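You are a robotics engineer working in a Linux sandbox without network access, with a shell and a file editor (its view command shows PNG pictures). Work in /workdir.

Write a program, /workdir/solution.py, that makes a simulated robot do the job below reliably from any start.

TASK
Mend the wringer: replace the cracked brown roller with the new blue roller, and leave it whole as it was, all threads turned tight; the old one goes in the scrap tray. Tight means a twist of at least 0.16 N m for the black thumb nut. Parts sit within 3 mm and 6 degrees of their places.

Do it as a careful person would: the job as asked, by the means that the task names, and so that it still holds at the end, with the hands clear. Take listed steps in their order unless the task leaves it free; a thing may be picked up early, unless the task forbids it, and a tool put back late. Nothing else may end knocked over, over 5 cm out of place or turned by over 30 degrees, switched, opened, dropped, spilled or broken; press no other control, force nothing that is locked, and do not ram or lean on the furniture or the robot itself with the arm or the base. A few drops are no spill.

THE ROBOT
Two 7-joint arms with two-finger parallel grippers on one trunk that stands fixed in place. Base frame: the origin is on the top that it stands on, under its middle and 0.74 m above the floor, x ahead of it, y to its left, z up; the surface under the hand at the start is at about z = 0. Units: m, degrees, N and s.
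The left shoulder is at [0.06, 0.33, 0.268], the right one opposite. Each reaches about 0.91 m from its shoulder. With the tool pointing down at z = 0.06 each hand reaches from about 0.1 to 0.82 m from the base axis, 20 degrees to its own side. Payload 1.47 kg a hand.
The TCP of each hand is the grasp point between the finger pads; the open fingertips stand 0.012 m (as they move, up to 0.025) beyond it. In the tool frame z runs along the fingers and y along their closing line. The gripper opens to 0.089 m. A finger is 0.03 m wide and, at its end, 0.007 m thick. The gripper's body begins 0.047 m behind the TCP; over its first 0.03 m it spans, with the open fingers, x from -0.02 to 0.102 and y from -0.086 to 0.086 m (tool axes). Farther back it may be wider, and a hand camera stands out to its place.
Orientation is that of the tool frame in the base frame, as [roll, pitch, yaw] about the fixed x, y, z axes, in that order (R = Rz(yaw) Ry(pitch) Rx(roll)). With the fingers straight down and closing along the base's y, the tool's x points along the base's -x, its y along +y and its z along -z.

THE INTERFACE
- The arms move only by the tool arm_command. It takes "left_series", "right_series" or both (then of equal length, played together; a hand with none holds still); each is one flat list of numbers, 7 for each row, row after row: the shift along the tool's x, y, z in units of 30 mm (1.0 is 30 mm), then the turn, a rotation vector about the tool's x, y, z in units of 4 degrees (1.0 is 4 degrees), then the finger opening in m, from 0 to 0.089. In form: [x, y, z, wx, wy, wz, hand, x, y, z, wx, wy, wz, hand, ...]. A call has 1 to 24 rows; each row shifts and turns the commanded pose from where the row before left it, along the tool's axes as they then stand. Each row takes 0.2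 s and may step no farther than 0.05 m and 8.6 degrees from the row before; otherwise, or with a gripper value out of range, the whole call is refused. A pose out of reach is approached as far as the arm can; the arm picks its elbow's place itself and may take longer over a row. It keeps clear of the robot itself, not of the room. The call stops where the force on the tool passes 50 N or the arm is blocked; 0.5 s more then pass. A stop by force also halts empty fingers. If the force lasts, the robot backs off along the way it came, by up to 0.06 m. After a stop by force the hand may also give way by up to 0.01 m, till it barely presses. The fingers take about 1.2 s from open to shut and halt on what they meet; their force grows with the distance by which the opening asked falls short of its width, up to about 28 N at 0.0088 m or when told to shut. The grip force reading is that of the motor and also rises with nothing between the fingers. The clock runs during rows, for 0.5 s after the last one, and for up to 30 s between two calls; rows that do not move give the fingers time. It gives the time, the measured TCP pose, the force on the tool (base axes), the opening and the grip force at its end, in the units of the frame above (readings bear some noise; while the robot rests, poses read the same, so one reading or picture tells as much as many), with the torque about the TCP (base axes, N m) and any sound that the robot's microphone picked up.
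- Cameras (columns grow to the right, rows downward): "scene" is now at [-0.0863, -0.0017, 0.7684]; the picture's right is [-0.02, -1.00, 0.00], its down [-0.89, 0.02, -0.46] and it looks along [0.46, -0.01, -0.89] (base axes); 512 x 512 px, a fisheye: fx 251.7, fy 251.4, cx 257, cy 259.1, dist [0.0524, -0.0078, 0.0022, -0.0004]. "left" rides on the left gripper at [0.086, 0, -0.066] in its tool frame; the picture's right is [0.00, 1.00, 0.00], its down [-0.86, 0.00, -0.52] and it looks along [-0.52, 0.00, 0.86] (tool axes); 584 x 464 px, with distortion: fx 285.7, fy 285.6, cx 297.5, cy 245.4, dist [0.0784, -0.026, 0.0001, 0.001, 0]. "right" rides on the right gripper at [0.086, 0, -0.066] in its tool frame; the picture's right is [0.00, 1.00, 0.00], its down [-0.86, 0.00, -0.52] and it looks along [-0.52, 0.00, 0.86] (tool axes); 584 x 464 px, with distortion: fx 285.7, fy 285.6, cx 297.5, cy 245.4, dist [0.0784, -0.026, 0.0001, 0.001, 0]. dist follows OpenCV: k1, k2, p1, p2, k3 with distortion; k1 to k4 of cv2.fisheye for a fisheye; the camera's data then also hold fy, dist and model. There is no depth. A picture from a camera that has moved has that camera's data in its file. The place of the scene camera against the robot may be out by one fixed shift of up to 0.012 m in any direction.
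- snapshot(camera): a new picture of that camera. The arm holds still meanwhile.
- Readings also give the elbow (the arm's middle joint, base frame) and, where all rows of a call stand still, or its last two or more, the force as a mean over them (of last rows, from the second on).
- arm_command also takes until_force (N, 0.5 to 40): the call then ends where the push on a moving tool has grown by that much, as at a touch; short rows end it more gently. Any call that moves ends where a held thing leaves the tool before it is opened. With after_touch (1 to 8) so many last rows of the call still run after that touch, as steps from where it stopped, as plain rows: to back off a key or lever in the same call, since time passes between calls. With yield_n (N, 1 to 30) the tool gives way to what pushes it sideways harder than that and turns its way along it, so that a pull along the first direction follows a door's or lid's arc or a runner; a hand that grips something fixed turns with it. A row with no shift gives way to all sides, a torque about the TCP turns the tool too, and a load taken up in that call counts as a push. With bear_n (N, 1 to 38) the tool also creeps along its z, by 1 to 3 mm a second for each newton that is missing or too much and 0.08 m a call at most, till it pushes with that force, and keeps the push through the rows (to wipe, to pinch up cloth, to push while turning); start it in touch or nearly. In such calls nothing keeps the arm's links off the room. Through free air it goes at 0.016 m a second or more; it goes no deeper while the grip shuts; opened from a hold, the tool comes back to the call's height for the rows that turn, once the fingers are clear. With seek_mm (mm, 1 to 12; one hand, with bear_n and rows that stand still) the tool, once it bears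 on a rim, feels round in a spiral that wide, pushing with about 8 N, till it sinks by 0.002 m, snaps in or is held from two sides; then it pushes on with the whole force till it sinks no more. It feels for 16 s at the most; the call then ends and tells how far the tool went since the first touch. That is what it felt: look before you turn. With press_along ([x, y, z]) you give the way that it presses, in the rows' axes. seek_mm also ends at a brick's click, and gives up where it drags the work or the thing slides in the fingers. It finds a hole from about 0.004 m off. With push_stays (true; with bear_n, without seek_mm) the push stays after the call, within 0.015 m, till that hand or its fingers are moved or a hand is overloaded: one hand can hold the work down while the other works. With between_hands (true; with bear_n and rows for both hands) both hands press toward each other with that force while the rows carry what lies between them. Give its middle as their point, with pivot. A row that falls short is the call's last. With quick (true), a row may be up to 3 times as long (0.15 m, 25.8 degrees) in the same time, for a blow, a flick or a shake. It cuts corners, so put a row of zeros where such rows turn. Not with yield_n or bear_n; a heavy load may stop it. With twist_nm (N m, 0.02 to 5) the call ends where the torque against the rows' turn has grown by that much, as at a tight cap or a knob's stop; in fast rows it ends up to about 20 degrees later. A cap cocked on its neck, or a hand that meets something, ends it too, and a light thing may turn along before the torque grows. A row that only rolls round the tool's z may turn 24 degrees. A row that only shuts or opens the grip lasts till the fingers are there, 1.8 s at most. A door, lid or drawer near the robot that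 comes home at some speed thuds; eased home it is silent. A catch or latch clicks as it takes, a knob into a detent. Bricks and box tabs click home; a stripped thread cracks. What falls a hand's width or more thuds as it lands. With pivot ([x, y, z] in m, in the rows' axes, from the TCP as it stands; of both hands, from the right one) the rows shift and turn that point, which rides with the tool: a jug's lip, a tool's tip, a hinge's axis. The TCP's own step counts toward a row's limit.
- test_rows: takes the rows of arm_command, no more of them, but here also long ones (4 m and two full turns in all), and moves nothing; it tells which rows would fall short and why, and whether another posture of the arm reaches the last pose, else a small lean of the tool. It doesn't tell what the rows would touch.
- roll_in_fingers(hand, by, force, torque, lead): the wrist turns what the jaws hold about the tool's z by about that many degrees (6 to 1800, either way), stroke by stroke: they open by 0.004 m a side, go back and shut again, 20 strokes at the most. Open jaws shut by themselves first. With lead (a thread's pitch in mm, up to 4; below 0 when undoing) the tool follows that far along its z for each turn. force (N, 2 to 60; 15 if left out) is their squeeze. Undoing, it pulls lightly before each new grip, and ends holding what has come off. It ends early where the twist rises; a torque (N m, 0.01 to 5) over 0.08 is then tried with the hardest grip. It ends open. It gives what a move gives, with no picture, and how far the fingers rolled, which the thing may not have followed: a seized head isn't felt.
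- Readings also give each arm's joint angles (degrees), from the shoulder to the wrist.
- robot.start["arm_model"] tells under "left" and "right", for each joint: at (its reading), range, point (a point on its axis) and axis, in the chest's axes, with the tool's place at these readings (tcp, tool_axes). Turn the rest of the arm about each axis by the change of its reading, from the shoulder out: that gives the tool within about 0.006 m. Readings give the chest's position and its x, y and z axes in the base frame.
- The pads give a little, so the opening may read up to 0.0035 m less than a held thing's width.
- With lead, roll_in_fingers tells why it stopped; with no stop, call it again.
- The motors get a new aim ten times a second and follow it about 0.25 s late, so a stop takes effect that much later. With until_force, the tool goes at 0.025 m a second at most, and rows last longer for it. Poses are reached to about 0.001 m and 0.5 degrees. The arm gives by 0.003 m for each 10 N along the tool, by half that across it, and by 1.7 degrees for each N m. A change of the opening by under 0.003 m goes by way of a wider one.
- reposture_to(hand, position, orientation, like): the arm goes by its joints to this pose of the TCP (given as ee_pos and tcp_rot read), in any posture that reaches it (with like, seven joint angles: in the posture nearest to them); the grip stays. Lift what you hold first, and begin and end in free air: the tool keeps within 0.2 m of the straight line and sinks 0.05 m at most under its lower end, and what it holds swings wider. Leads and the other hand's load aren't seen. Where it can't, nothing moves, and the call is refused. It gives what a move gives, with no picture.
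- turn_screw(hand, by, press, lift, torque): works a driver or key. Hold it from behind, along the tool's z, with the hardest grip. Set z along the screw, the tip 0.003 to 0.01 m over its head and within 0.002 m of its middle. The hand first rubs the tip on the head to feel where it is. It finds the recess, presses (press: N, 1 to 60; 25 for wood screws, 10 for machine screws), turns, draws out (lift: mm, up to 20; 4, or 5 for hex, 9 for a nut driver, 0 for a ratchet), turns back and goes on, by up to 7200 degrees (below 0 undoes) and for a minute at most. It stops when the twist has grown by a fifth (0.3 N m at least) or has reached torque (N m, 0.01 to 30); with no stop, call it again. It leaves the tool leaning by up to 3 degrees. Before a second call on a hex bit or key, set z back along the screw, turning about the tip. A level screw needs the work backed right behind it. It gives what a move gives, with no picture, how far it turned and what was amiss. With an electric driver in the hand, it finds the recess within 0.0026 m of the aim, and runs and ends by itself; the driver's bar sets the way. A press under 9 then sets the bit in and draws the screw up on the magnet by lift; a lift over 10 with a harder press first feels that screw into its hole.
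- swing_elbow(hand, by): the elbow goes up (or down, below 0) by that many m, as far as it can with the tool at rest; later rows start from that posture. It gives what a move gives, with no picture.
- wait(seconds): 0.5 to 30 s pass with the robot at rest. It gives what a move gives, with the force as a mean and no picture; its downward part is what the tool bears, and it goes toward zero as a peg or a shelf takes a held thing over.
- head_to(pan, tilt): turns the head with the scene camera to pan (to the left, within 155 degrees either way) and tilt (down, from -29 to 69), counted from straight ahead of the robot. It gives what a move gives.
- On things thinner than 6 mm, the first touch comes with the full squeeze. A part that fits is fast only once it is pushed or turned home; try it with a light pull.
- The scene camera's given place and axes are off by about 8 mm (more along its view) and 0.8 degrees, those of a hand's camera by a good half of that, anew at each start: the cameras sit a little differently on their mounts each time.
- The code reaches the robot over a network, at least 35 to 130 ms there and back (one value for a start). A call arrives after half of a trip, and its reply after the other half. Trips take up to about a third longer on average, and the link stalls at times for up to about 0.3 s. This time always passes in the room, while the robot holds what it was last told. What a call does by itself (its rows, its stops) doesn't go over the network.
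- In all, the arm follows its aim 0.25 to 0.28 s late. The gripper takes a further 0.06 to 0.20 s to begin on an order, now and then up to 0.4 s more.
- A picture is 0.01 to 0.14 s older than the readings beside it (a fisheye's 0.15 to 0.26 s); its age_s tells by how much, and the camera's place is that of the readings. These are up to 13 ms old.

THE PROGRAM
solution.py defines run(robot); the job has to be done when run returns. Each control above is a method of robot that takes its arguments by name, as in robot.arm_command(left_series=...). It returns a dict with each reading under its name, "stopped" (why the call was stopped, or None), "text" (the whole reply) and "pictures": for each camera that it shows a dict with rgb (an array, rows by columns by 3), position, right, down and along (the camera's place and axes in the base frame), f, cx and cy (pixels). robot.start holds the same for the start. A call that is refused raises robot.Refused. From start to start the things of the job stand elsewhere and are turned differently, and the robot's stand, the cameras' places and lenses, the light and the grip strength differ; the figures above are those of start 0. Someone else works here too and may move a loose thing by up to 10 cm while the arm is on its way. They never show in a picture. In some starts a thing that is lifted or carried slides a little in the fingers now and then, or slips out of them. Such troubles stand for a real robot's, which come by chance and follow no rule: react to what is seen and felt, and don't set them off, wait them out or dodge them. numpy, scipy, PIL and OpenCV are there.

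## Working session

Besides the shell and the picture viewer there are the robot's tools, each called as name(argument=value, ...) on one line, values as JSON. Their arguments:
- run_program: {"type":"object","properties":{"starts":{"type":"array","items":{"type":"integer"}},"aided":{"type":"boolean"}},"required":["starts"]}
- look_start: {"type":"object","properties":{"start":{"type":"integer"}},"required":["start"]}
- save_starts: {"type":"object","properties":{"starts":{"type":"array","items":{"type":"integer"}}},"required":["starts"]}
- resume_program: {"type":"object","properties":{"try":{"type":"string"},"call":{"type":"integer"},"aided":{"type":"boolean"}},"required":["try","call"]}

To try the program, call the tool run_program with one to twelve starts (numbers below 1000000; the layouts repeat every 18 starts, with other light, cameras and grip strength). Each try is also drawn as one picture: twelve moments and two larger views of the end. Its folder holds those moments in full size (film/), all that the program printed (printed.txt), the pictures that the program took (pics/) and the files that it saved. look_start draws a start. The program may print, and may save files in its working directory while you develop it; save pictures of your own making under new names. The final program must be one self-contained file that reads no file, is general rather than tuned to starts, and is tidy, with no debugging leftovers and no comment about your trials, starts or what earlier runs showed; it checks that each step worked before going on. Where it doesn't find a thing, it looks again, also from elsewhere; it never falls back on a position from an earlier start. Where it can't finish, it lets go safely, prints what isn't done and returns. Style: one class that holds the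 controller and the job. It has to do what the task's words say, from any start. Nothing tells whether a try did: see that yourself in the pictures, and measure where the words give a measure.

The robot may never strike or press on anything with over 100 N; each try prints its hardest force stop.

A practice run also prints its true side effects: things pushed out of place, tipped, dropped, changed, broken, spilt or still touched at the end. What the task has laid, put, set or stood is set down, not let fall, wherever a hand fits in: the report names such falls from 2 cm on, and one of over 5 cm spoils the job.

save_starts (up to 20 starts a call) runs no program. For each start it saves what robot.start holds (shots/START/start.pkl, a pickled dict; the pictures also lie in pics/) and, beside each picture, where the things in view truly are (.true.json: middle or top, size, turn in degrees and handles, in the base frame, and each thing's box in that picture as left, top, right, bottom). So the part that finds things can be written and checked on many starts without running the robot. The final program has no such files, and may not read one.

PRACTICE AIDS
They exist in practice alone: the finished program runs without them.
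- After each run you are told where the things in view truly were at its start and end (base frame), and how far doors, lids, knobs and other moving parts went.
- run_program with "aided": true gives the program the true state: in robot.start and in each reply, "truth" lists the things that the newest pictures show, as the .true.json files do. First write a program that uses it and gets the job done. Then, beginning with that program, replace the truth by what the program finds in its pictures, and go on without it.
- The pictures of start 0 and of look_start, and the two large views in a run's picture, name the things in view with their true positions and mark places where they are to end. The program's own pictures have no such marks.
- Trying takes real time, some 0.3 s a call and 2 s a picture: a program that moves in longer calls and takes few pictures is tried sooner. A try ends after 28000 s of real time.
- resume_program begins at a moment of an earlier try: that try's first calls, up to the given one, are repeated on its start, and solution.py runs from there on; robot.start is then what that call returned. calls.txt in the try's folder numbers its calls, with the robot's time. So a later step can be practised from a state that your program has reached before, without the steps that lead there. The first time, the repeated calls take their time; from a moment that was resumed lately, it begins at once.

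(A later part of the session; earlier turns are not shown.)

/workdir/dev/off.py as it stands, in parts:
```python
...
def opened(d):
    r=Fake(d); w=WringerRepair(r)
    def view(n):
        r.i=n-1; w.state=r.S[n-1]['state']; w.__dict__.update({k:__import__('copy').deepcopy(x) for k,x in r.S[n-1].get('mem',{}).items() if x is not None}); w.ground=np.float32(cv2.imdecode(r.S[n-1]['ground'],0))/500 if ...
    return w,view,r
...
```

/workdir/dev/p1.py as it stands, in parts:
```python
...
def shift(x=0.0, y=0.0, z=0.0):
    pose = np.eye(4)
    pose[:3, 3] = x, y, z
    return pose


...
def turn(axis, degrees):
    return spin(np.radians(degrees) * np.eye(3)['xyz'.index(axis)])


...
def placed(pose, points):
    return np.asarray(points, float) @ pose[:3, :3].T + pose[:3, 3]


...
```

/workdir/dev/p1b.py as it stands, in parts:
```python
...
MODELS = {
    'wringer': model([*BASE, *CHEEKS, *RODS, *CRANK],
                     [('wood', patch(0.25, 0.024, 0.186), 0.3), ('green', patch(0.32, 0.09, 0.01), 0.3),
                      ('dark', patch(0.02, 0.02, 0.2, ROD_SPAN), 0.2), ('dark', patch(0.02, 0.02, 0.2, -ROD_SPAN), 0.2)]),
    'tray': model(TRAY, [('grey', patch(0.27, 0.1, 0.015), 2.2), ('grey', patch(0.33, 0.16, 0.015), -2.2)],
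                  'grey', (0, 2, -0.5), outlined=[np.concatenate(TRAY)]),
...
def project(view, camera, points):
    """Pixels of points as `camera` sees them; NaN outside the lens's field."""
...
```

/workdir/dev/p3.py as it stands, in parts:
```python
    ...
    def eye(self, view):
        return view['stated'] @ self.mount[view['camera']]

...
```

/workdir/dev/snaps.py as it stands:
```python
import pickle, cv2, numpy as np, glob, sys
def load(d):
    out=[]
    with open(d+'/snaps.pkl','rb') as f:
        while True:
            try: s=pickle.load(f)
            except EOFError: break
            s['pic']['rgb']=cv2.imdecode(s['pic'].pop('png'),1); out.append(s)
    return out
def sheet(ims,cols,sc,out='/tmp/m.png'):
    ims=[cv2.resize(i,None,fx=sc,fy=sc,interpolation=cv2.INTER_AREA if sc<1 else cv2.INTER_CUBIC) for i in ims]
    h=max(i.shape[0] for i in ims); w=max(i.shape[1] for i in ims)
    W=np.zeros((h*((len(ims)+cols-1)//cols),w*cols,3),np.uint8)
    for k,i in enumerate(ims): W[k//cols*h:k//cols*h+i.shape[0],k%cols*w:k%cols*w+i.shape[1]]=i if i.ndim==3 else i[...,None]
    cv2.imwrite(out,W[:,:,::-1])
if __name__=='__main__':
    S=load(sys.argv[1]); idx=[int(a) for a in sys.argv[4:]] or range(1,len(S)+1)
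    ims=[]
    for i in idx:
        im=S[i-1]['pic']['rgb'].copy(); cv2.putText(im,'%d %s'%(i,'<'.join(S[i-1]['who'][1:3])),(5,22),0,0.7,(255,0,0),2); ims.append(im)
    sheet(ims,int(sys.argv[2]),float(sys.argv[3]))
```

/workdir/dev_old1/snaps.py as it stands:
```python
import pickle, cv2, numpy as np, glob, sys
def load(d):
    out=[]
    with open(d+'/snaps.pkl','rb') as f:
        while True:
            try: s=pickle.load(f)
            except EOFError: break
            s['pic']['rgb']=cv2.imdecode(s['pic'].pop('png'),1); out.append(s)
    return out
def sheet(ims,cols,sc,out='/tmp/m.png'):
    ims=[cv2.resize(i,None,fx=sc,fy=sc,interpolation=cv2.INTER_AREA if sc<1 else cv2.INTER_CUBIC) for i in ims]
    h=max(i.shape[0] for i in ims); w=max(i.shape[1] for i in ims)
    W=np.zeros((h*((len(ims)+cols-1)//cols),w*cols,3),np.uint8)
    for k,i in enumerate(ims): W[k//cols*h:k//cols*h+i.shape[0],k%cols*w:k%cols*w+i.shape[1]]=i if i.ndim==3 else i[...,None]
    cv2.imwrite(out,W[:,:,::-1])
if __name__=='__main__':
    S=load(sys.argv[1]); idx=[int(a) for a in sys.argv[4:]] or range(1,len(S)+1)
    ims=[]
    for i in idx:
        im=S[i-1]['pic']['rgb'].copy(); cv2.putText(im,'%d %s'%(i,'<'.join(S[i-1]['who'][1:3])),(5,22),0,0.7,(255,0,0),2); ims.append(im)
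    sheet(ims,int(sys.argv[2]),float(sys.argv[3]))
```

run_program(starts=[18,19,20,22,25,29], aided=true)

```text
start 18: the program ran to its end; ended at 1132 s after 541 calls; force stops 0; side effects: none; picture: runs/011_start18/film.png
truly, at the start (base frame, m): white geared roller middle [0.294, -0.03, 0.062], turned -90.0 degrees; blue roller middle [0.194, 0.176, 0.02], turned 169.0 degrees; pressure bar middle [0.294, -0.03, 0.176], turned -90.0 degrees; black thumb nut middle [0.295, 0.12, 0.195], turned -90.0 degrees; black thumb nut middle [0.295, -0.18, 0.195], turned -90.0 degrees; cracked brown roller middle [0.294, -0.03, 0.102], turned -90.0 degrees; wringer scrap top [0.365, -0.38, 0.004], turned -90.0 degrees
truly, at the end (base frame, m): white geared roller middle [0.295, -0.03, 0.062], turned -90.0 degrees; blue roller middle [0.294, -0.03, 0.102], turned 90.0 degrees; pressure bar middle [0.51, 0.189, 0.01], turned -90.0 degrees; bronze bearing middle [0.594, 0.253, 0.021], turned 142.0 degrees; pressure spring middle [0.594, 0.253, 0.043], turned 149.0 degrees; bronze bearing middle [0.13, -0.109, 0.021], turned -90.0 degrees; black thumb nut middle [0.433, 0.111, 0.009], turned 57.0 degrees; black thumb nut middle [0.43, -0.051, 0.009], turned 49.0 degrees; cracked brown roller middle [0.361, -0.394, 0.024], turned -1.0 degrees; wringer scrap top [0.365, -0.38, 0.004], turned -90.0 degrees; scrap tray middle [0.365, -0.38, 0.015], turned -90.0 degrees
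FAILED RuntimeError('the near bearing is not to be found') 1115.0

start 19: the program ran to its end; ended at 612 s after 432 calls; force stops 0; side effects: wringer bearing2 is still touched; picture: runs/011_start19/film.png
truly, at the start (base frame, m): white geared roller middle [0.194, 0.32, 0.062], turned -90.0 degrees; blue roller middle [0.057, 0.507, 0.02], turned -67.0 degrees; pressure bar middle [0.194, 0.32, 0.176], turned -90.0 degrees; bronze bearing middle [0.195, 0.425, 0.129], turned -90.0 degrees; pressure spring middle [0.195, 0.425, 0.151], turned -90.0 degrees; black thumb nut middle [0.195, 0.47, 0.195], turned -90.0 degrees; black thumb nut middle [0.195, 0.17, 0.195], turned -90.0 degrees; cracked brown roller middle [0.194, 0.32, 0.102], turned -90.0 degrees; wringer scrap top [0.265, -0.03, 0.004], turned -90.0 degrees
truly, at the end (base frame, m): white geared roller middle [0.194, 0.32, 0.062], turned -90.0 degrees; pressure bar middle [0.451, 0.11, 0.01], turned -60.0 degrees; bronze bearing middle [0.169, -0.188, 0.021], turned 22.0 degrees; pressure spring middle [0.356, 0.372, 0.009], turned -133.0 degrees; black thumb nut middle [0.05, 0.69, 0.009], turned 72.0 degrees; black thumb nut middle [0.33, 0.17, 0.009], turned 60.0 degrees; cracked brown roller middle [0.194, 0.32, 0.102], turned -90.0 degrees; wringer scrap top [0.265, -0.03, 0.004], turned -90.0 degrees; scrap tray middle [0.265, -0.03, 0.015], turned -90.0 degrees
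FAILED RuntimeError('there is no place for the far bearing') 610.0

start 20: the program ran to its end; ended at 919 s after 505 calls; force stops 0; side effects: none; picture: runs/011_start20/film.png
truly, at the start (base frame, m): white geared roller middle [0.294, 0.32, 0.062], turned -90.0 degrees; blue roller middle [0.077, 0.508, 0.02], turned 122.0 degrees; pressure bar middle [0.294, 0.32, 0.176], turned -90.0 degrees; black thumb nut middle [0.295, 0.47, 0.195], turned -90.0 degrees; black thumb nut middle [0.295, 0.17, 0.195], turned -90.0 degrees; cracked brown roller middle [0.294, 0.32, 0.102], turned -90.0 degrees; wringer scrap top [0.365, -0.03, 0.004], turned -90.0 degrees
truly, at the end (base frame, m): white geared roller middle [0.295, 0.32, 0.062], turned -90.0 degrees; blue roller middle [0.295, 0.32, 0.102], turned 90.0 degrees; pressure bar middle [0.294, 0.32, 0.176], turned -90.0 degrees; bronze bearing middle [0.295, 0.425, 0.129], turned -90.0 degrees; black thumb nut middle [0.295, 0.47, 0.195], turned 25.0 degrees; black thumb nut middle [0.295, 0.17, 0.195], turned 54.0 degrees; cracked brown roller middle [0.366, -0.029, 0.024], turned 179.0 degrees; wringer scrap top [0.365, -0.03, 0.004], turned -90.0 degrees
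done 919.1

start 22: the program ran to its end; ended at 1214 s after 754 calls; force stops 0; side effects: none; picture: runs/011_start22/film.png
truly, at the start (base frame, m): white geared roller middle [0.244, 0.02, 0.062], turned -90.0 degrees; blue roller middle [0.257, 0.21, 0.02], turned -179.0 degrees; pressure bar middle [0.244, 0.02, 0.176], turned -90.0 degrees; bronze bearing middle [0.245, 0.125, 0.129], turned -90.0 degrees; black thumb nut middle [0.245, 0.17, 0.195], turned -90.0 degrees; black thumb nut middle [0.245, -0.13, 0.195], turned -90.0 degrees; cracked brown roller middle [0.244, 0.02, 0.102], turned -90.0 degrees; wringer scrap top [0.315, -0.33, 0.004], turned -90.0 degrees; leaflet middle [0.642, -0.02, 0.133], turned -83.0 degrees
truly, at the end (base frame, m): white geared roller middle [0.245, 0.02, 0.062], turned -90.0 degrees; blue roller middle [0.245, 0.02, 0.102], turned -90.0 degrees; pressure bar middle [0.245, 0.02, 0.176], turned -90.0 degrees; bronze bearing middle [0.245, 0.125, 0.129], turned -90.0 degrees; bronze bearing middle [0.245, -0.085, 0.129], turned -90.0 degrees; black thumb nut middle [0.245, 0.17, 0.195], turned 15.0 degrees; black thumb nut middle [0.245, -0.13, 0.195], turned -49.0 degrees; cracked brown roller middle [0.317, -0.327, 0.024], turned 180.0 degrees; wringer scrap top [0.315, -0.33, 0.004], turned -90.0 degrees
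done 1214.0

start 25: the program ran to its end; ended at 1132 s after 686 calls; force stops 0; side effects: none; picture: runs/011_start25/film.png
truly, at the start (base frame, m): white geared roller middle [0.244, 0.07, 0.062], turned -90.0 degrees; blue roller middle [0.426, 0.204, 0.02], turned -72.0 degrees; pressure bar middle [0.244, 0.07, 0.176], turned -90.0 degrees; black thumb nut middle [0.245, 0.22, 0.195], turned -90.0 degrees; black thumb nut middle [0.245, -0.08, 0.195], turned -90.0 degrees; cracked brown roller middle [0.244, 0.07, 0.102], turned -90.0 degrees; wringer scrap top [0.315, -0.28, 0.004], turned -90.0 degrees
truly, at the end (base frame, m): white geared roller middle [0.244, 0.07, 0.062], turned -90.0 degrees; blue roller middle [0.245, 0.07, 0.102], turned -90.0 degrees; pressure bar middle [0.511, 0.449, 0.01], turned -90.0 degrees; bronze bearing middle [0.246, 0.175, 0.129], turned -91.0 degrees; pressure spring middle [0.247, 0.176, 0.151], turned -91.0 degrees; bronze bearing middle [0.431, 0.05, 0.021], turned -150.0 degrees; black thumb nut middle [0.35, 0.17, 0.009], turned 22.0 degrees; black thumb nut middle [0.37, -0.071, 0.009], turned 48.0 degrees; cracked brown roller middle [0.316, -0.278, 0.024], turned 179.0 degrees; wringer scrap top [0.315, -0.28, 0.004], turned -90.0 degrees
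FAILED RuntimeError('the far bearing is not to be found') 1117.3

start 29: the program ran to its end; ended at 1663 s after 1068 calls; force stops 0; side effects: none; picture: runs/011_start29/film.png
truly, at the start (base frame, m): white geared roller middle [0.294, 0.22, 0.062], turned -90.0 degrees; blue roller middle [0.206, 0.481, 0.02], turned 136.0 degrees; pressure bar middle [0.294, 0.22, 0.176], turned -90.0 degrees; bronze bearing middle [0.295, 0.325, 0.129], turned -90.0 degrees; bronze bearing middle [0.295, 0.115, 0.129], turned -90.0 degrees; black thumb nut middle [0.295, 0.37, 0.195], turned -90.0 degrees; black thumb nut middle [0.295, 0.07, 0.195], turned -90.0 degrees; cracked brown roller middle [0.294, 0.22, 0.102], turned -90.0 degrees; wringer scrap top [0.365, -0.13, 0.004], turned -90.0 degrees
truly, at the end (base frame, m): white geared roller middle [0.294, 0.22, 0.062], turned -90.0 degrees; blue roller middle [0.294, 0.219, 0.102], turned 90.0 degrees; pressure bar middle [0.296, 0.22, 0.176], turned -90.0 degrees; bronze bearing middle [0.296, 0.326, 0.129], turned -90.0 degrees; bronze bearing middle [0.295, 0.114, 0.129], turned -90.0 degrees; black thumb nut middle [0.295, 0.37, 0.195], turned -115.0 degrees; black thumb nut middle [0.295, 0.07, 0.195], turned -85.0 degrees; cracked brown roller middle [0.369, -0.127, 0.024], turned 180.0 degrees; wringer scrap top [0.365, -0.13, 0.004], turned -90.0 degrees
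done 1663.3
```

```bash
cd /workdir; grep -E "^#|true" runs/011_start19/log.txt | awk '/DROPPED/{f=1} f' | cut -c1-240 | head -40; grep -B6 -m1 DROPPED runs/011_start19/log.txt | cut -c1-200; tail -22 runs/011_start19/log.txt | cut -c1-200
```

```text
# DROPPED far bearing ([287.0, 204.5, 168.8], 179.7)
  true [('umb nut', [0.33, 0.17, 0.009], 60.0, 0), ('bearing', [0.333, 0.297, 0.012], 85.0, 90)]
# match far bearing ([339.2, 290.5, 0.0], 0.0) 1.77
  true [('bearing', [0.333, 0.297, 0.012], 85.0, 90), (' spring', [0.356, 0.372, 0.009], -133.0, 90)]
  true [('bearing', [0.333, 0.297, 0.012], 85.0, 90), (' spring', [0.356, 0.372, 0.009], -133.0, 90)]
  true [('bearing', [0.333, 0.297, 0.012], 85.0, 90), (' spring', [0.356, 0.372, 0.009], -133.0, 90)]
# recognise far bearing ([339.2, 290.5, 0.0], 0.0) [('lying bearing', ([336.3, 297.8, 0.0], 175.6), np.float32(0.74), np.float64(0.86)), ('edgewise bearing', ([335.2, 297.7, 0.0], 175.3), np.float32(0.73), np.float64(0.84))]
  true [('bearing', [0.333, 0.297, 0.012], 85.0, 90), (' spring', [0.356, 0.372, 0.009], -133.0, 90)]
  true [('bearing', [0.333, 0.297, 0.012], 85.0, 90), (' spring', [0.356, 0.372, 0.009], -133.0, 90)]
# plan far bearing left False ([336.3, 297.8, 32.5], -109.4) [-0.  0. -1.] ([350.0, 90.0, 32.5], -49.4) [-0. -0. -1.]
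  true [('bearing', [0.333, 0.297, 0.012], 85.0, 90), (' spring', [0.356, 0.372, 0.009], -133.0, 90)]
# confirm far bearing ([337.1, 297.9, 0.0], 175.0) 0.67 0.84 0.9 0.6
# set down far bearing -0.3 True
  true [('bearing', [0.351, 0.089, 0.012], 146.0, 90), ('umb nut', [0.33, 0.17, 0.009], 60.0, 0)]
# match far bearing ([354.0, 90.8, 0.0], 0.0) 1.77
  true [('bearing', [0.351, 0.089, 0.012], 146.0, 90), ('umb nut', [0.33, 0.17, 0.009], 60.0, 0)]
  true [('bearing', [0.351, 0.089, 0.012], 146.0, 90), ('umb nut', [0.33, 0.17, 0.009], 60.0, 0)]
  true [('bearing', [0.351, 0.089, 0.012], 146.0, 90), ('umb nut', [0.33, 0.17, 0.009], 60.0, 0)]
# recognise far bearing ([354.0, 90.8, 0.0], 0.0) [('edgewise bearing', ([354.8, 96.7, 0.0], 56.7), np.float32(0.78), np.float64(0.73)), ('lying bearing', ([351.7, 91.9, 0.0], -123.0), np.float32(0.7), np.float64(0.8))]
# plan far bearing left True ([359.5, 103.8, 30.5], 56.7) [-0.14 -0.22 -0.97] ([274.3, -149.1, 28.0], -3.3) [ 0.86 -0.05 -0.5 ]
  true [('bearing', [0.351, 0.089, 0.012], 146.0, 90), ('umb nut', [0.33, 0.17, 0.009], 60.0, 0)]
# confirm far bearing ([355.1, 96.9, 0.0], 56.7) 0.7 0.8 0.4 0.0
  true [('bearing', [0.35, 0.089, 0.012], 147.0, 90), ('umb nut', [0.33, 0.17, 0.009], 60.0, 0)]
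# in fingers far bearing ([355.0, 96.6, -0.0], 56.8) ([355.8, 99.0, -0.0], 56.8) 0.51 along -2.47
# set down far bearing 16.9 True
# set down far bearing -0.2 True
  true [('bearing', [0.159, -0.149, 0.012], 87.0, 90), ('ap tray', [0.265, -0.03, 0.015], -90.0, 0)]
# match far bearing ([164.1, -150.7, 0.0], 0.0) 1.82
  true [('bearing', [0.159, -0.149, 0.012], 87.0, 90), ('ap tray', [0.265, -0.03, 0.015], -90.0, 0)]
  true [('bearing', [0.159, -0.149, 0.012], 87.0, 90), ('ap tray', [0.265, -0.03, 0.015], -90.0, 0)]
  true [('bearing', [0.159, -0.149, 0.012], 87.0, 90), ('ap tray', [0.265, -0.03, 0.015], -90.0, 0)]
# recognise far bearing ([164.1, -150.7, 0.0], 0.0) [('edgewise bearing', ([166.2, -149.9, 0.0], -8.1), np.float32(0.76), np.float64(0.78)), ('lying bearing', ([160.7, -148.9, 0.0], 177.9), np.float32(0.66), np.float64(0.84))]
# plan far bearing left True ([174.6, -151.1, 30.5], -8.1) [-0.26  0.04 -0.97] ([164.1, -175.4, 28.0], -68.1) [ 0.32 -0.8  -0.5 ]
  true [('bearing', [0.159, -0.149, 0.012], 87.0, 90), ('ap tray', [0.265, -0.03, 0.015], -90.0, 0)]
# confirm far bearing ([167.4, -149.2, 0.0], -4.7) 0.73 0.65 1.4 3.4
  true [('bearing', [0.159, -0.149, 0.012], 87.0, 90), ('ap tray', [0.265, -0.03, 0.015], -90.0, 0)]
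# in fingers far bearing ([166.7, -149.3, 0.0], -3.2) ([169.6, -148.6, 0.0], -3.2) 0.8 along -2.93
# set down far bearing 19.7 True
 400.8 l grip<squeeze<close_in [0.2062, 0.2152, 0.1419] [-179.7, -32.1, 179.7] F [1.4, -2.4, 0.5] T [-0.05, 0.01, 0.05] w 0.0238 27.6 [88, -54, -64, 155, -23, 84, -124]  
  snap 25 left look<in_fingers<close_in<transfer
  true [('bearing', [0.196, 0.215, 0.129], -90.0, 2), (' spring', [0.196, 0.215, 0.151], -90.0, 2)]
# in fingers far bearing ([194.9, 215.1, 108.0], -90.1) ([196.3, 215.1, 108.0], -90.1) 1.0 along 1.37
 402.9 l carry<deliver<transfer [0.2073, 0.2149, 0.1692] [-179.8, -32.0, 179.7] F [-0.3, 1.0, -1.6] T [0.0, 0.01, -0.02] w 0.0238 28.0 [88, -55, -59, 152, -20, 88, -122]  
 405.6 l carry<deliver<transfer [0.287, 0.2045, 0.1688] [-179.8, -32.0, 179.7] F [0.4, 0.2, -0.2] T [-0.02, 0.02, 0.0] w 0.0097 0.0 [101, -46, -73, 138, -21, 87, -129] eft hand): the held thing left t
# DROPPED far bearing ([287.0, 204.5, 168.8], 179.7)
  test reachable<plan left hand would fall short: row 9, 10, 11, 12, 13, 14, 15 (row 9: the arm would meet the other arm; short by 0.004 m and 1.0 degrees; no clear posture
  test reachable<plan left hand would fall short: row 10, 11, 12, 13, 14, 15 (row 10: the arm would meet the other arm; short by 0.013 m and 13.0 degrees; another posture o
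  test reachable<plan left hand would fall short: row 10, 11, 12, 13, 14, 15 (row 10: the arm would meet the other arm; short by 0.027 m and 10.0 degrees; no clear posture 
  test reachable<plan left hand would fall short: row 11, 12, 13, 14, 15 (row 11: the arm would meet the other arm; short by 0.01 m and 7.0 degrees; no clear posture reache
Traceback (most recent call last):
  File "solution.py", line 1325, in run
    w.mend()
    ~~~~~~^^
  File "solution.py", line 1269, in mend
    self.transfer(name, self.parking)
    ~~~~~~~~~~~~~^^^^^^^^^^^^^^^^^^^^
  File "solution.py", line 1190, in transfer
    elif self.deliver(hand, name, goal @ inv(self.held[2]), target) and final and not toppled:
         ~~~~~~~~~~~~^^^^^^^^^^^^^^^^^^^^^^^^^^^^^^^^^^^^^^^^^^^^^^
  File "solution.py", line 1162, in deliver
    self.lay_aside(hand, name)
    ~~~~~~~~~~~~~~^^^^^^^^^^^^
  File "solution.py", line 1178, in lay_aside
    raise RuntimeError(f'there is no place for the {name}')
RuntimeError: there is no place for the far bearing

  snap 45 scene look
```

```bash
cd /workdir && for s in 18 25; do echo == $s; grep -E "^#" runs/011_start$s/log.txt | awk '/fit in new roller/{f=1} f' | cut -c1-230 | head -24; done
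```

```text
== 18
# fit in new roller [0. 0.] 3 30.0 [-0.5  1. ]
# fit in new roller [0. 0.] 8 25.5 [-0.9 -1.1]
# fit in new roller [0.0008 0.    ] 3 23.6 [-0.5 -1.1]
# fit in new roller [0.0008 0.    ] 8 2.5 [-0.3 -0.8]
# confirm near bearing ([407.4, 30.3, 0.0], -60.0) 0.0 0.0 0.0 0.0
# match near bearing ([437.4, 44.3, 0.0], 0.0) 1.74
# recognise near bearing ([437.4, 44.3, 0.0], 0.0) [('lying bearing', ([440.2, 45.1, 0.0], 21.6), np.float32(0.69), np.float64(0.84)), ('edgewise bearing', ([441.7, 45.7, 0.0], 21.1), np.float32(0.71), np.float64(0.83))]
# plan near bearing left True ([448.1, 48.2, 30.5], 21.6) [-0.24 -0.1  -0.97] ([599.8, 262.3, 28.0], -128.4) [-0.54 -0.68 -0.5 ]
# confirm near bearing ([444.7, 47.1, 0.0], 20.9) 0.66 0.77 5.0 0.8
# match near bearing ([436.2, 43.1, 0.0], 0.0) 1.71
# recognise near bearing ([436.2, 43.1, 0.0], 0.0) [('lying bearing', ([440.2, 45.2, 0.0], 21.7), np.float32(0.7), np.float64(0.84)), ('edgewise bearing', ([441.9, 45.8, 0.0], 21.5), np.float32(0.72), np.float64(0.82))]
# plan near bearing left True ([448.1, 48.3, 30.5], 21.7) [-0.24 -0.1  -0.97] ([599.8, 262.3, 28.0], -128.3) [-0.54 -0.68 -0.5 ]
# confirm near bearing ([444.3, 47.1, 0.0], 20.7) 0.69 0.75 4.5 1.0
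# match near bearing ([436.2, 43.2, 0.0], 0.0) 1.73
# recognise near bearing ([436.2, 43.2, 0.0], 0.0) [('lying bearing', ([440.1, 45.1, 0.0], 22.1), np.float32(0.69), np.float64(0.84)), ('edgewise bearing', ([441.8, 45.6, 0.0], 20.6), np.float32(0.7), np.float64(0.82))]
# plan near bearing left True ([448.0, 48.3, 30.5], 22.1) [-0.24 -0.1  -0.97] ([599.6, 262.4, 28.0], -127.9) [-0.53 -0.68 -0.5 ]
# confirm near bearing ([444.2, 46.9, 0.0], 20.6) 0.69 0.77 4.5 1.5
# match near bearing ([436.1, 43.1, 0.0], 0.0) 1.72
# recognise near bearing ([436.1, 43.1, 0.0], 0.0) [('lying bearing', ([440.2, 45.2, 0.0], 20.1), np.float32(0.7), np.float64(0.83)), ('edgewise bearing', ([435.7, 43.4, 0.0], -158.5), np.float32(0.76), np.float64(0.66))]
# plan near bearing left True ([448.2, 48.1, 30.5], 20.1) [-0.24 -0.09 -0.97] ([600.1, 262.1, 28.0], -129.9) [-0.56 -0.66 -0.5 ]
# confirm near bearing ([444.7, 47.2, 0.0], 20.2) 0.67 0.75 4.9 0.1
# match near bearing ([436.2, 43.2, 0.0], 0.0) 1.73
# recognise near bearing ([436.2, 43.2, 0.0], 0.0) [('edgewise bearing', ([441.0, 45.4, 0.0], 21.7), np.float32(0.71), np.float64(0.83)), ('lying bearing', ([440.2, 45.1, 0.0], 20.3), np.float32(0.7), np.float64(0.84))]
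# plan near bearing left True ([448.9, 48.6, 30.5], 21.7) [-0.24 -0.1  -0.97] ([599.7, 262.3, 28.0], -128.3) [-0.54 -0.68 -0.5 ]
== 25
# fit in new roller [0. 0.] 3 29.1 [0.5 0.4]
# fit in new roller [0. 0.] 8 27.7 [ 0.6 -0. ]
# fit in new roller [0.0008 0.    ] 3 12.2 [-0.7 -0. ]
# fit in new roller [0.0008 0.    ] 8 -0.4 [-0.2 -0.7]
# confirm near bearing ([369.1, 69.5, 0.0], -31.8) 1.0 0.74 1.3 1.7
# plan near bearing left True ([375.3, 79.4, 33.7], -121.8) [-0.28 -0.45 -0.85] ([256.7, 175.5, 141.7], 180.0) [-0.53  0.   -0.85]
# confirm near bearing ([370.0, 69.7, 0.0], -28.3) 0.98 0.61 0.9 3.4
# in fingers near bearing ([369.5, 68.8, -0.0], -28.8) ([369.4, 69.8, -0.0], -28.8) 0.91 along 0.8
# sag near bearing ([243.6, 174.7, 135.2], -89.9) ([243.6, 174.7, 135.2], -89.9) 0.58 ([243.6, 175.5, 135.0], -89.9) 0.87
# fit in near bearing [0. 0.] 3 0.9 [ 0.9 -0.6]
# confirm far bearing ([110.2, -151.2, 0.0], -90.0) 0.0 0.06 0.0 0.0
# match far bearing ([112.2, -159.2, 0.0], 0.0) 0.29
# search far bearing ([384.0, -280.0, 0.0], 0.0) 1.37
# match far bearing ([374.0, -282.0, 0.0], 0.0) 1.4
# recognise far bearing ([374.0, -282.0, 0.0], 0.0) [('lying bearing', ([372.2, -279.5, 0.0], 178.3), np.float32(0.35), np.float64(0.28)), ('edgewise bearing', ([369.4, -285.7, 0.0], -179.7), np.float32(0.3), np.float64(0.29))]
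# search far bearing ([260.0, -280.0, 0.0], 0.0) 1.29
# match far bearing ([252.0, -274.0, 0.0], 0.0) 1.41
# recognise far bearing ([252.0, -274.0, 0.0], 0.0) [('edgewise bearing', ([253.2, -276.6, 4.0], -3.1), np.float32(0.39), np.float64(0.27)), ('lying bearing', ([251.6, -276.1, 0.0], 3.2), np.float32(0.33), np.float64(0.26))]
# search far bearing ([196.0, 360.0, 0.0], 0.0) 1.2
# match far bearing ([198.0, 368.0, 0.0], 0.0) 0.96
# recognise far bearing ([198.0, 368.0, 0.0], 0.0) [('lying bearing', ([198.1, 361.8, 0.0], 89.8), np.float32(0.12), np.float64(0.44)), ('edgewise bearing', ([196.9, 363.7, 0.0], -148.6), np.float32(0.06), np.float64(0.47))]
# search far bearing ([116.0, -148.0, 0.0], 0.0) 1.08
# match far bearing ([114.0, -154.0, 0.0], 0.0) 0.64
# recognise far bearing ([114.0, -154.0, 0.0], 0.0) [('bearing', ([113.3, -151.1, 0.0], 87.4), np.float32(0.71), np.float64(0.61)), ('edgewise bearing', ([116.6, -151.8, 0.0], -4.7), np.float32(0.53), np.float64(0.6))]
```

```bash
cd /workdir && grep -nE "snap|^#|true" runs/011_start18/log.txt | awk '/plan near bearing/{f=1} f' | grep -vE "survey" | cut -c1-170 | head -42; echo; grep -nE "snap|^#" runs/011_start18/log.txt | grep -v survey | tail -32 | cut -c1-220
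```

```text
255:# plan near bearing left True ([307.9, 74.9, 141.7], 180.0) [-0.53  0.   -0.85] ([420.1, 35.8, 33.7], -150.0) [-0.46 -0.26 -0.85]
265:  snap 27 left look<in_fingers<close_in<transfer
266:  true [('bearing', [0.296, 0.075, 0.129], -90.0, 2), (' spring', [0.296, 0.075, 0.151], -90.0, 2)]
267:# in fingers near bearing ([296.2, 74.6, 108.0], -90.1) ([296.4, 74.9, 108.0], -90.1) 1.0 along 0.14
272:# set down near bearing 0.8 True
279:  snap 28 right look<overlook<locate<in_tray
280:  true [('ap tray', [0.365, -0.38, 0.015], -90.0, 0), ('umb nut', [0.43, -0.051, 0.009], 49.0, 0)]
281:# match tray ([364.0, -380.0, 0.0], 177.0) 0.87
282:# recognise tray ([364.0, -380.0, 0.0], 177.0) [('tray', ([364.1, -380.4, 0.0], -0.5), np.float32(0.66), np.float64(0.93))]
288:  snap 29 left look<overlook<choose<transfer
289:  true [(' roller', [0.294, -0.03, 0.102], -90.0, 6), ('bearing', [0.406, 0.03, 0.021], -60.0, 0)]
295:# plan old roller left True ([296.1, -45.1, 118.0], -90.0) [-0.  0. -1.] ([349.1, -375.9, 39.4], 179.5) [-0.   -0.28 -0.96]
306:  snap 30 left look<in_fingers<close_in<transfer
307:  true [(' roller', [0.296, -0.03, 0.102], -90.0, 6), ('bearing', [0.406, 0.03, 0.021], -60.0, 0)]
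308:# in fingers old roller ([295.5, -30.1, 82.0], -90.1) ([296.7, -30.5, 82.0], -90.1) 0.85 along -0.37
311:# DROPPED old roller ([411.2, -109.1, 153.4], -94.8)
314:  snap 31 left look<overlook<locate<transfer
315:  true [('umb nut', [0.43, -0.051, 0.009], 49.0, 0), (' roller', [0.384, -0.026, 0.02], -86.0, 8)]
316:# match old roller ([381.6, -18.7, 0.0], 99.0) 0.68
318:  snap 32 left look<overlook<locate<transfer
319:  true [(' roller', [0.384, -0.026, 0.02], -86.0, 8), ('umb nut', [0.43, -0.051, 0.009], 49.0, 0)]
320:# recognise old roller ([381.6, -18.7, 0.0], 99.0) [('old roller', ([384.5, -26.1, 0.0], -85.9), np.float32(0.92), np.float64(0.75))]
325:  snap 33 right look<overlook<locate<in_tray
326:  true [('ap tray', [0.365, -0.38, 0.015], -90.0, 0), ('umb nut', [0.43, -0.051, 0.009], 49.0, 0)]
327:# confirm tray ([363.9, -380.4, 0.0], -0.4) 0.66 0.94 0.2 0.1
333:  snap 34 left look<overlook<choose<transfer
334:  true [(' roller', [0.384, -0.026, 0.02], -86.0, 8), ('umb nut', [0.43, -0.051, 0.009], 49.0, 0)]
340:# plan old roller left True ([387.9, -10.8, 35.4], -85.9) [-0.27 -0.02 -0.96] ([348.9, -375.9, 39.4], -0.4) [-0.   -0.28 -0.96]
344:  snap 35 left look<close_in<transfer<mend
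345:  true [(' roller', [0.384, -0.026, 0.02], -86.0, 8), ('umb nut', [0.43, -0.051, 0.009], 49.0, 0)]
346:# confirm old roller ([384.1, -27.6, 0.0], -86.0) 0.89 0.76 1.6 0.1
354:  snap 36 left look<in_fingers<close_in<transfer
355:  true [(' roller', [0.384, -0.026, 0.02], -86.0, 8), ('umb nut', [0.43, -0.051, 0.009], 49.0, 0)]
356:# in fingers old roller ([383.9, -26.5, 0.1], -86.3) ([384.8, -27.7, 0.1], -86.3) 0.87 along -1.12
362:# set down old roller 6.9 True
370:  snap 37 right look<overlook<locate<mend
371:  true [('ap tray', [0.365, -0.38, 0.015], -90.0, 0), (' roller', [0.361, -0.394, 0.024], -1.0, 51)]
372:# confirm old roller ([360.2, -395.6, 4.0], -1.3) 0.79 0.74 15.9 0.9
373:# match old roller ([351.2, -395.9, 0.0], 174.0) 0.68
374:# recognise old roller ([351.2, -395.9, 0.0], 174.0) [('old roller', ([359.3, -395.7, 0.0], -1.3), np.float32(0.97), np.float64(0.76))]
380:  snap 38 left look<overlook<locate<transfer
381:  true [(' roller', [0.194, 0.176, 0.02], 169.0, 0), ('umb nut', [0.433, 0.111, 0.009], 57.0, 0)]

613:  snap 84 right look<overlook<locate<transfer
615:# recognise near bearing ([288.0, -394.0, 0.0], 0.0) [('edgewise bearing', ([297.9, -392.5, 10.0], -89.4), np.float32(0.29), np.float64(0.25)), ('lying bearing', ([300.5, -393.1, 10.0], 9.8), np.float32(0.3), np.floa
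616:# search near bearing ([424.0, -396.0, 0.0], 0.0) 1.24
620:  snap 85 right look<overlook<locate<transfer
622:# match near bearing ([414.0, -402.0, 0.0], 0.0) 1.46
624:  snap 86 right look<overlook<locate<transfer
627:  snap 87 right look<overlook<locate<transfer
630:  snap 88 right look<overlook<locate<transfer
632:# recognise near bearing ([414.0, -402.0, 0.0], 0.0) [('lying bearing', ([406.9, -400.9, 4.0], 84.0), np.float32(0.33), np.float64(0.24)), ('bearing', ([413.3, -395.6, 4.0], 88.6), np.float32(0.46), np.float64(0.09))
633:# search near bearing ([528.0, -784.0, 0.0], 0.0) 1.24
636:  snap 89 right look<overlook<locate<transfer
638:# match near bearing ([586.0, -846.0, 0.0], 0.0) 1.38
644:  snap 90 right look<overlook<locate<transfer
647:  snap 91 right look<overlook<locate<transfer
650:  snap 92 right look<overlook<locate<transfer
652:# recognise near bearing ([586.0, -846.0, 0.0], 0.0) [('edgewise bearing', ([581.2, -845.9, 0.0], 178.8), np.float32(0.09), np.float64(0.07)), ('lying bearing', ([587.9, -849.1, 0.0], -90.4), np.float32(0.11), np.flo
653:# search near bearing ([528.0, -784.0, 0.0], 0.0) 1.24
658:  snap 93 right look<overlook<locate<transfer
660:# match near bearing ([560.0, -844.0, 0.0], 0.0) 0.9
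662:  snap 94 right look<overlook<locate<transfer
670:  snap 95 right look<overlook<locate<transfer
673:  snap 96 right look<overlook<locate<transfer
675:# recognise near bearing ([560.0, -844.0, 0.0], 0.0) [('edgewise bearing', ([557.7, -851.9, 0.0], -178.4), np.float32(0.04), np.float64(0.12)), ('lying bearing', ([559.1, -847.4, 0.0], -120.4), np.float32(0.02), np.f
676:# search near bearing ([528.0, -784.0, 0.0], 0.0) 1.24
678:  snap 97 right look<overlook<locate<transfer
680:# match near bearing ([618.0, -788.0, 0.0], 0.0) 0.82
682:  snap 98 right look<overlook<locate<transfer
690:  snap 99 right look<overlook<locate<transfer
693:  snap 100 right look<overlook<locate<transfer
695:# recognise near bearing ([618.0, -788.0, 0.0], 0.0) [('edgewise bearing', ([610.7, -777.8, 4.0], 1.1), np.float32(0.19), np.float64(0.03)), ('lying bearing', ([618.2, -778.4, 0.0], -89.4), np.float32(0.1), np.float6
696:# search near bearing ([528.0, -784.0, 0.0], 0.0) 1.24
711:  snap 101 scene look
```

```bash
cd /workdir && grep -nE "snap|^#" runs/011_start25/log.txt | grep -v survey | awk '/fit in near bearing/{f=1} f' | cut -c1-200 | awk 'NR<4 || NR>21' | head -50; grep -E "snap" runs/011_start19/log.txt | tail -21 | awk '{printf "%s %s; ", $2, $4}'
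```

```text
342:# fit in near bearing [0. 0.] 3 0.9 [ 0.9 -0.6]
350:  snap 40 left look<overlook<locate<transfer
352:# confirm far bearing ([110.2, -151.2, 0.0], -90.0) 0.0 0.06 0.0 0.0
436:  snap 59 left look<overlook<locate<transfer
441:  snap 60 left look<overlook<locate<transfer
446:  snap 61 left look<overlook<locate<transfer
448:# recognise far bearing ([198.0, 368.0, 0.0], 0.0) [('lying bearing', ([198.1, 361.8, 0.0], 89.8), np.float32(0.12), np.float64(0.44)), ('edgewise bearing', ([196.9, 363.7, 0.0], -148.6), np.float
449:# search far bearing ([116.0, -148.0, 0.0], 0.0) 1.08
453:  snap 62 left look<overlook<locate<transfer
455:# match far bearing ([114.0, -154.0, 0.0], 0.0) 0.64
463:  snap 63 left look<overlook<locate<transfer
472:  snap 64 left look<overlook<locate<transfer
479:  snap 65 left look<overlook<locate<transfer
481:# recognise far bearing ([114.0, -154.0, 0.0], 0.0) [('bearing', ([113.3, -151.1, 0.0], 87.4), np.float32(0.71), np.float64(0.61)), ('edgewise bearing', ([116.6, -151.8, 0.0], -4.7), np.float32(0.
649:  snap 66 right look<overlook<choose<transfer
652:# plan far bearing right False ([108.3, -145.7, 30.9], 132.4) [ 0.28 -0.31 -0.91] ([431.9, 57.2, 30.9], 75.0) [-0.11 -0.41 -0.91]
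656:  snap 67 right look<close_in<transfer<mend
658:# confirm far bearing ([113.3, -150.5, 0.0], 90.0) 0.9 0.92 0.6 2.6
670:# set down far bearing 0.2 True
678:  snap 68 left look<overlook<locate<transfer
680:# match far bearing ([557.4, -23.7, 0.0], 0.0) 0.68
684:  snap 69 left look<overlook<locate<transfer
687:  snap 70 left look<overlook<locate<transfer
690:  snap 71 left look<overlook<locate<transfer
692:# recognise far bearing ([557.4, -23.7, 0.0], 0.0) [('lying bearing', ([557.7, -10.3, 0.0], -93.9), np.float32(0.26), np.float64(0.06)), ('edgewise bearing', ([545.5, -21.3, 0.0], 173.7), np.float
716:# search far bearing ([384.0, -280.0, 0.0], 0.0) 1.37
719:  snap 81 left look<overlook<locate<transfer
721:# match far bearing ([374.0, -282.0, 0.0], 0.0) 1.39
727:  snap 82 left look<overlook<locate<transfer
730:  snap 83 left look<overlook<locate<transfer
733:  snap 84 left look<overlook<locate<transfer
735:# recognise far bearing ([374.0, -282.0, 0.0], 0.0) [('edgewise bearing', ([371.3, -279.8, 0.0], -179.8), np.float32(0.37), np.float64(0.28)), ('lying bearing', ([372.1, -279.8, 0.0], 177.5), np.f
736:# search far bearing ([260.0, -280.0, 0.0], 0.0) 1.29
741:  snap 85 left look<overlook<locate<transfer
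743:# match far bearing ([252.0, -274.0, 0.0], 0.0) 1.42
751:  snap 86 left look<overlook<locate<transfer
759:  snap 87 left look<overlook<locate<transfer
762:  snap 88 left look<overlook<locate<transfer
764:# recognise far bearing ([252.0, -274.0, 0.0], 0.0) [('edgewise bearing', ([252.8, -276.1, 4.0], 5.2), np.float32(0.35), np.float64(0.27)), ('lying bearing', ([251.9, -276.0, 0.0], 8.0), np.float3
765:# search far bearing ([196.0, 360.0, 0.0], 0.0) 1.18
769:  snap 89 left look<overlook<locate<transfer
771:# match far bearing ([204.0, 364.0, 0.0], 0.0) 1.47
773:  snap 90 left look<overlook<locate<transfer
776:  snap 91 left look<overlook<locate<transfer
781:  snap 92 left look<overlook<locate<transfer
783:# recognise far bearing ([204.0, 364.0, 0.0], 0.0) [('lying bearing', ([200.6, 356.9, 0.0], -1.7), np.float32(0.12), np.float64(0.43)), ('edgewise bearing', ([203.1, 363.0, 0.0], 35.1), np.float32
784:# search far bearing ([608.0, -652.0, 0.0], 0.0) 1.07
790:  snap 93 right look<overlook<locate<transfer
792:# match far bearing ([608.0, -710.0, 0.0], 0.0) 1.53
794:  snap 94 right look<overlook<locate<transfer
25 look<in_fingers<close_in<transfer; 26 look<overlook<locate<transfer; 27 look<overlook<locate<transfer; 28 look<overlook<locate<transfer; 29 look<overlook<locate<transfer; 30 look<overlook<choose<transfer; 31 look<overlook<choose<transfer; 32 look<close_in<transfer<mend; 33 look<overlook<locate<transfer; 34 look<overlook<locate<transfer; 35 look<overlook<locate<transfer; 36 look<overlook<locate<transfer; 37 look<close_in<transfer<mend; 38 look<in_fingers<close_in<transfer; 39 look<overlook<locate<transfer; 40 look<overlook<locate<transfer; 41 look<overlook<locate<transfer; 42 look<overlook<locate<transfer; 43 look<close_in<transfer<mend; 44 look<in_fingers<close_in<transfer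; 45 look; 
```

```bash
cd /workdir && grep -nE "snap|^#" runs/011_start18/log.txt | grep -v survey | awk '/in fingers near bearing/{n++} n>=2' | head -12 | cut -c1-200; python3 - <<'EOF'
import sys; sys.path.insert(0,'dev')
from snaps import *
A=load('runs/011_start25'); B=load('runs/011_start18'); C=load('runs/011_start19')
k=[i for i,s in enumerate(B) if 'in_fingers' in s['who']][-1]
print(k+1)
ims=[A[39],A[67],B[k],B[k+1],C[26],C[37]]
sheet([s['pic']['rgb'] for s in ims],3,0.8)
EOF
```

```text
549:# in fingers near bearing ([438.0, 44.3, -0.0], 21.2) ([441.1, 45.9, -0.0], 21.2) 0.88 along -3.39
554:# set down near bearing 5.2 True
561:  snap 68 left look<overlook<locate<transfer
563:# match near bearing ([522.9, 336.5, 0.0], 0.0) 0.5
565:  snap 69 left look<overlook<locate<transfer
570:  snap 70 left look<overlook<locate<transfer
573:  snap 71 left look<overlook<locate<transfer
575:# recognise near bearing ([522.9, 336.5, 0.0], 0.0) [('edgewise bearing', ([516.8, 343.5, 0.0], -89.4), np.float32(0.32), np.float64(0.2)), ('bearing', ([521.6, 345.1, 0.0], 89.0), np.float32(0.2)
599:# search near bearing ([300.0, -392.0, 0.0], 0.0) 1.31
601:  snap 81 right look<overlook<locate<transfer
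603:# match near bearing ([288.0, -394.0, 0.0], 0.0) 1.51
605:  snap 82 right look<overlook<locate<transfer
67
```

View /tmp/m.png

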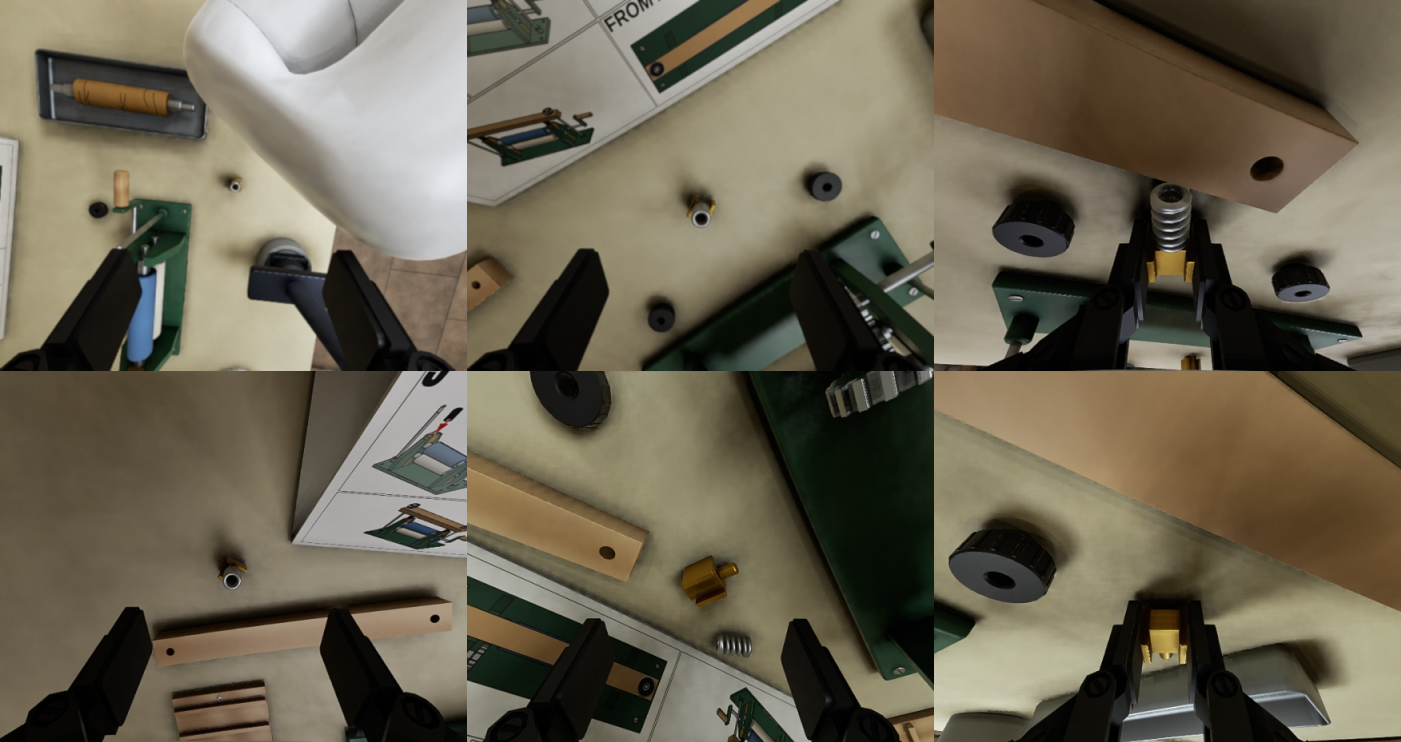

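```bash
cd /workdir && cat > dev/t11.py <<'EOF'
exec(open('/workdir/dev/off.py').read())
def over(w,v,kind,pose,size=90,sc=4):
    im=cv2.resize(v['rgb'],None,fx=sc,fy=sc,interpolation=cv2.INTER_CUBIC); im=np.uint8(255*(im/255.)**0.7)
    raw=im.copy()
    for s in MODELS[kind].outlined:
        px=project(v,w.eye(v),placed(pose,s)); cv2.polylines(im,[cv2.convexHull(np.int32((px+.5)*sc))],True,(255,0,0),1)
    c=project(v,w.eye(v),placed(pose,[0,0,0.012]))
    return [cv2.getRectSubPix(i,(size*sc,size*sc),tuple(c*sc)) for i in (raw,im)]
if __name__=='__main__':
    w,view,r=opened('runs/011_start19'); ims=[]
    for n,k,p in ((27,'lying bearing',(0.3363,0.2978,175.6)),(28,'lying bearing',(0.3363,0.2978,175.6)),(29,'lying bearing',(0.3363,0.2978,175.6)),(32,'lying bearing',(0.3363,0.2978,175.6)),(34,'lying bearing',(.3517,.0919,-123)),(35,'lying bearing',(.3517,.0919,-123))):
        v=view(n); ims+=over(w,v,k,shift(*p[:2])@turn('z',p[2]))
    sheet(ims,4,1)
EOF
python3 dev/t11.py
```

```text
(no output)
```

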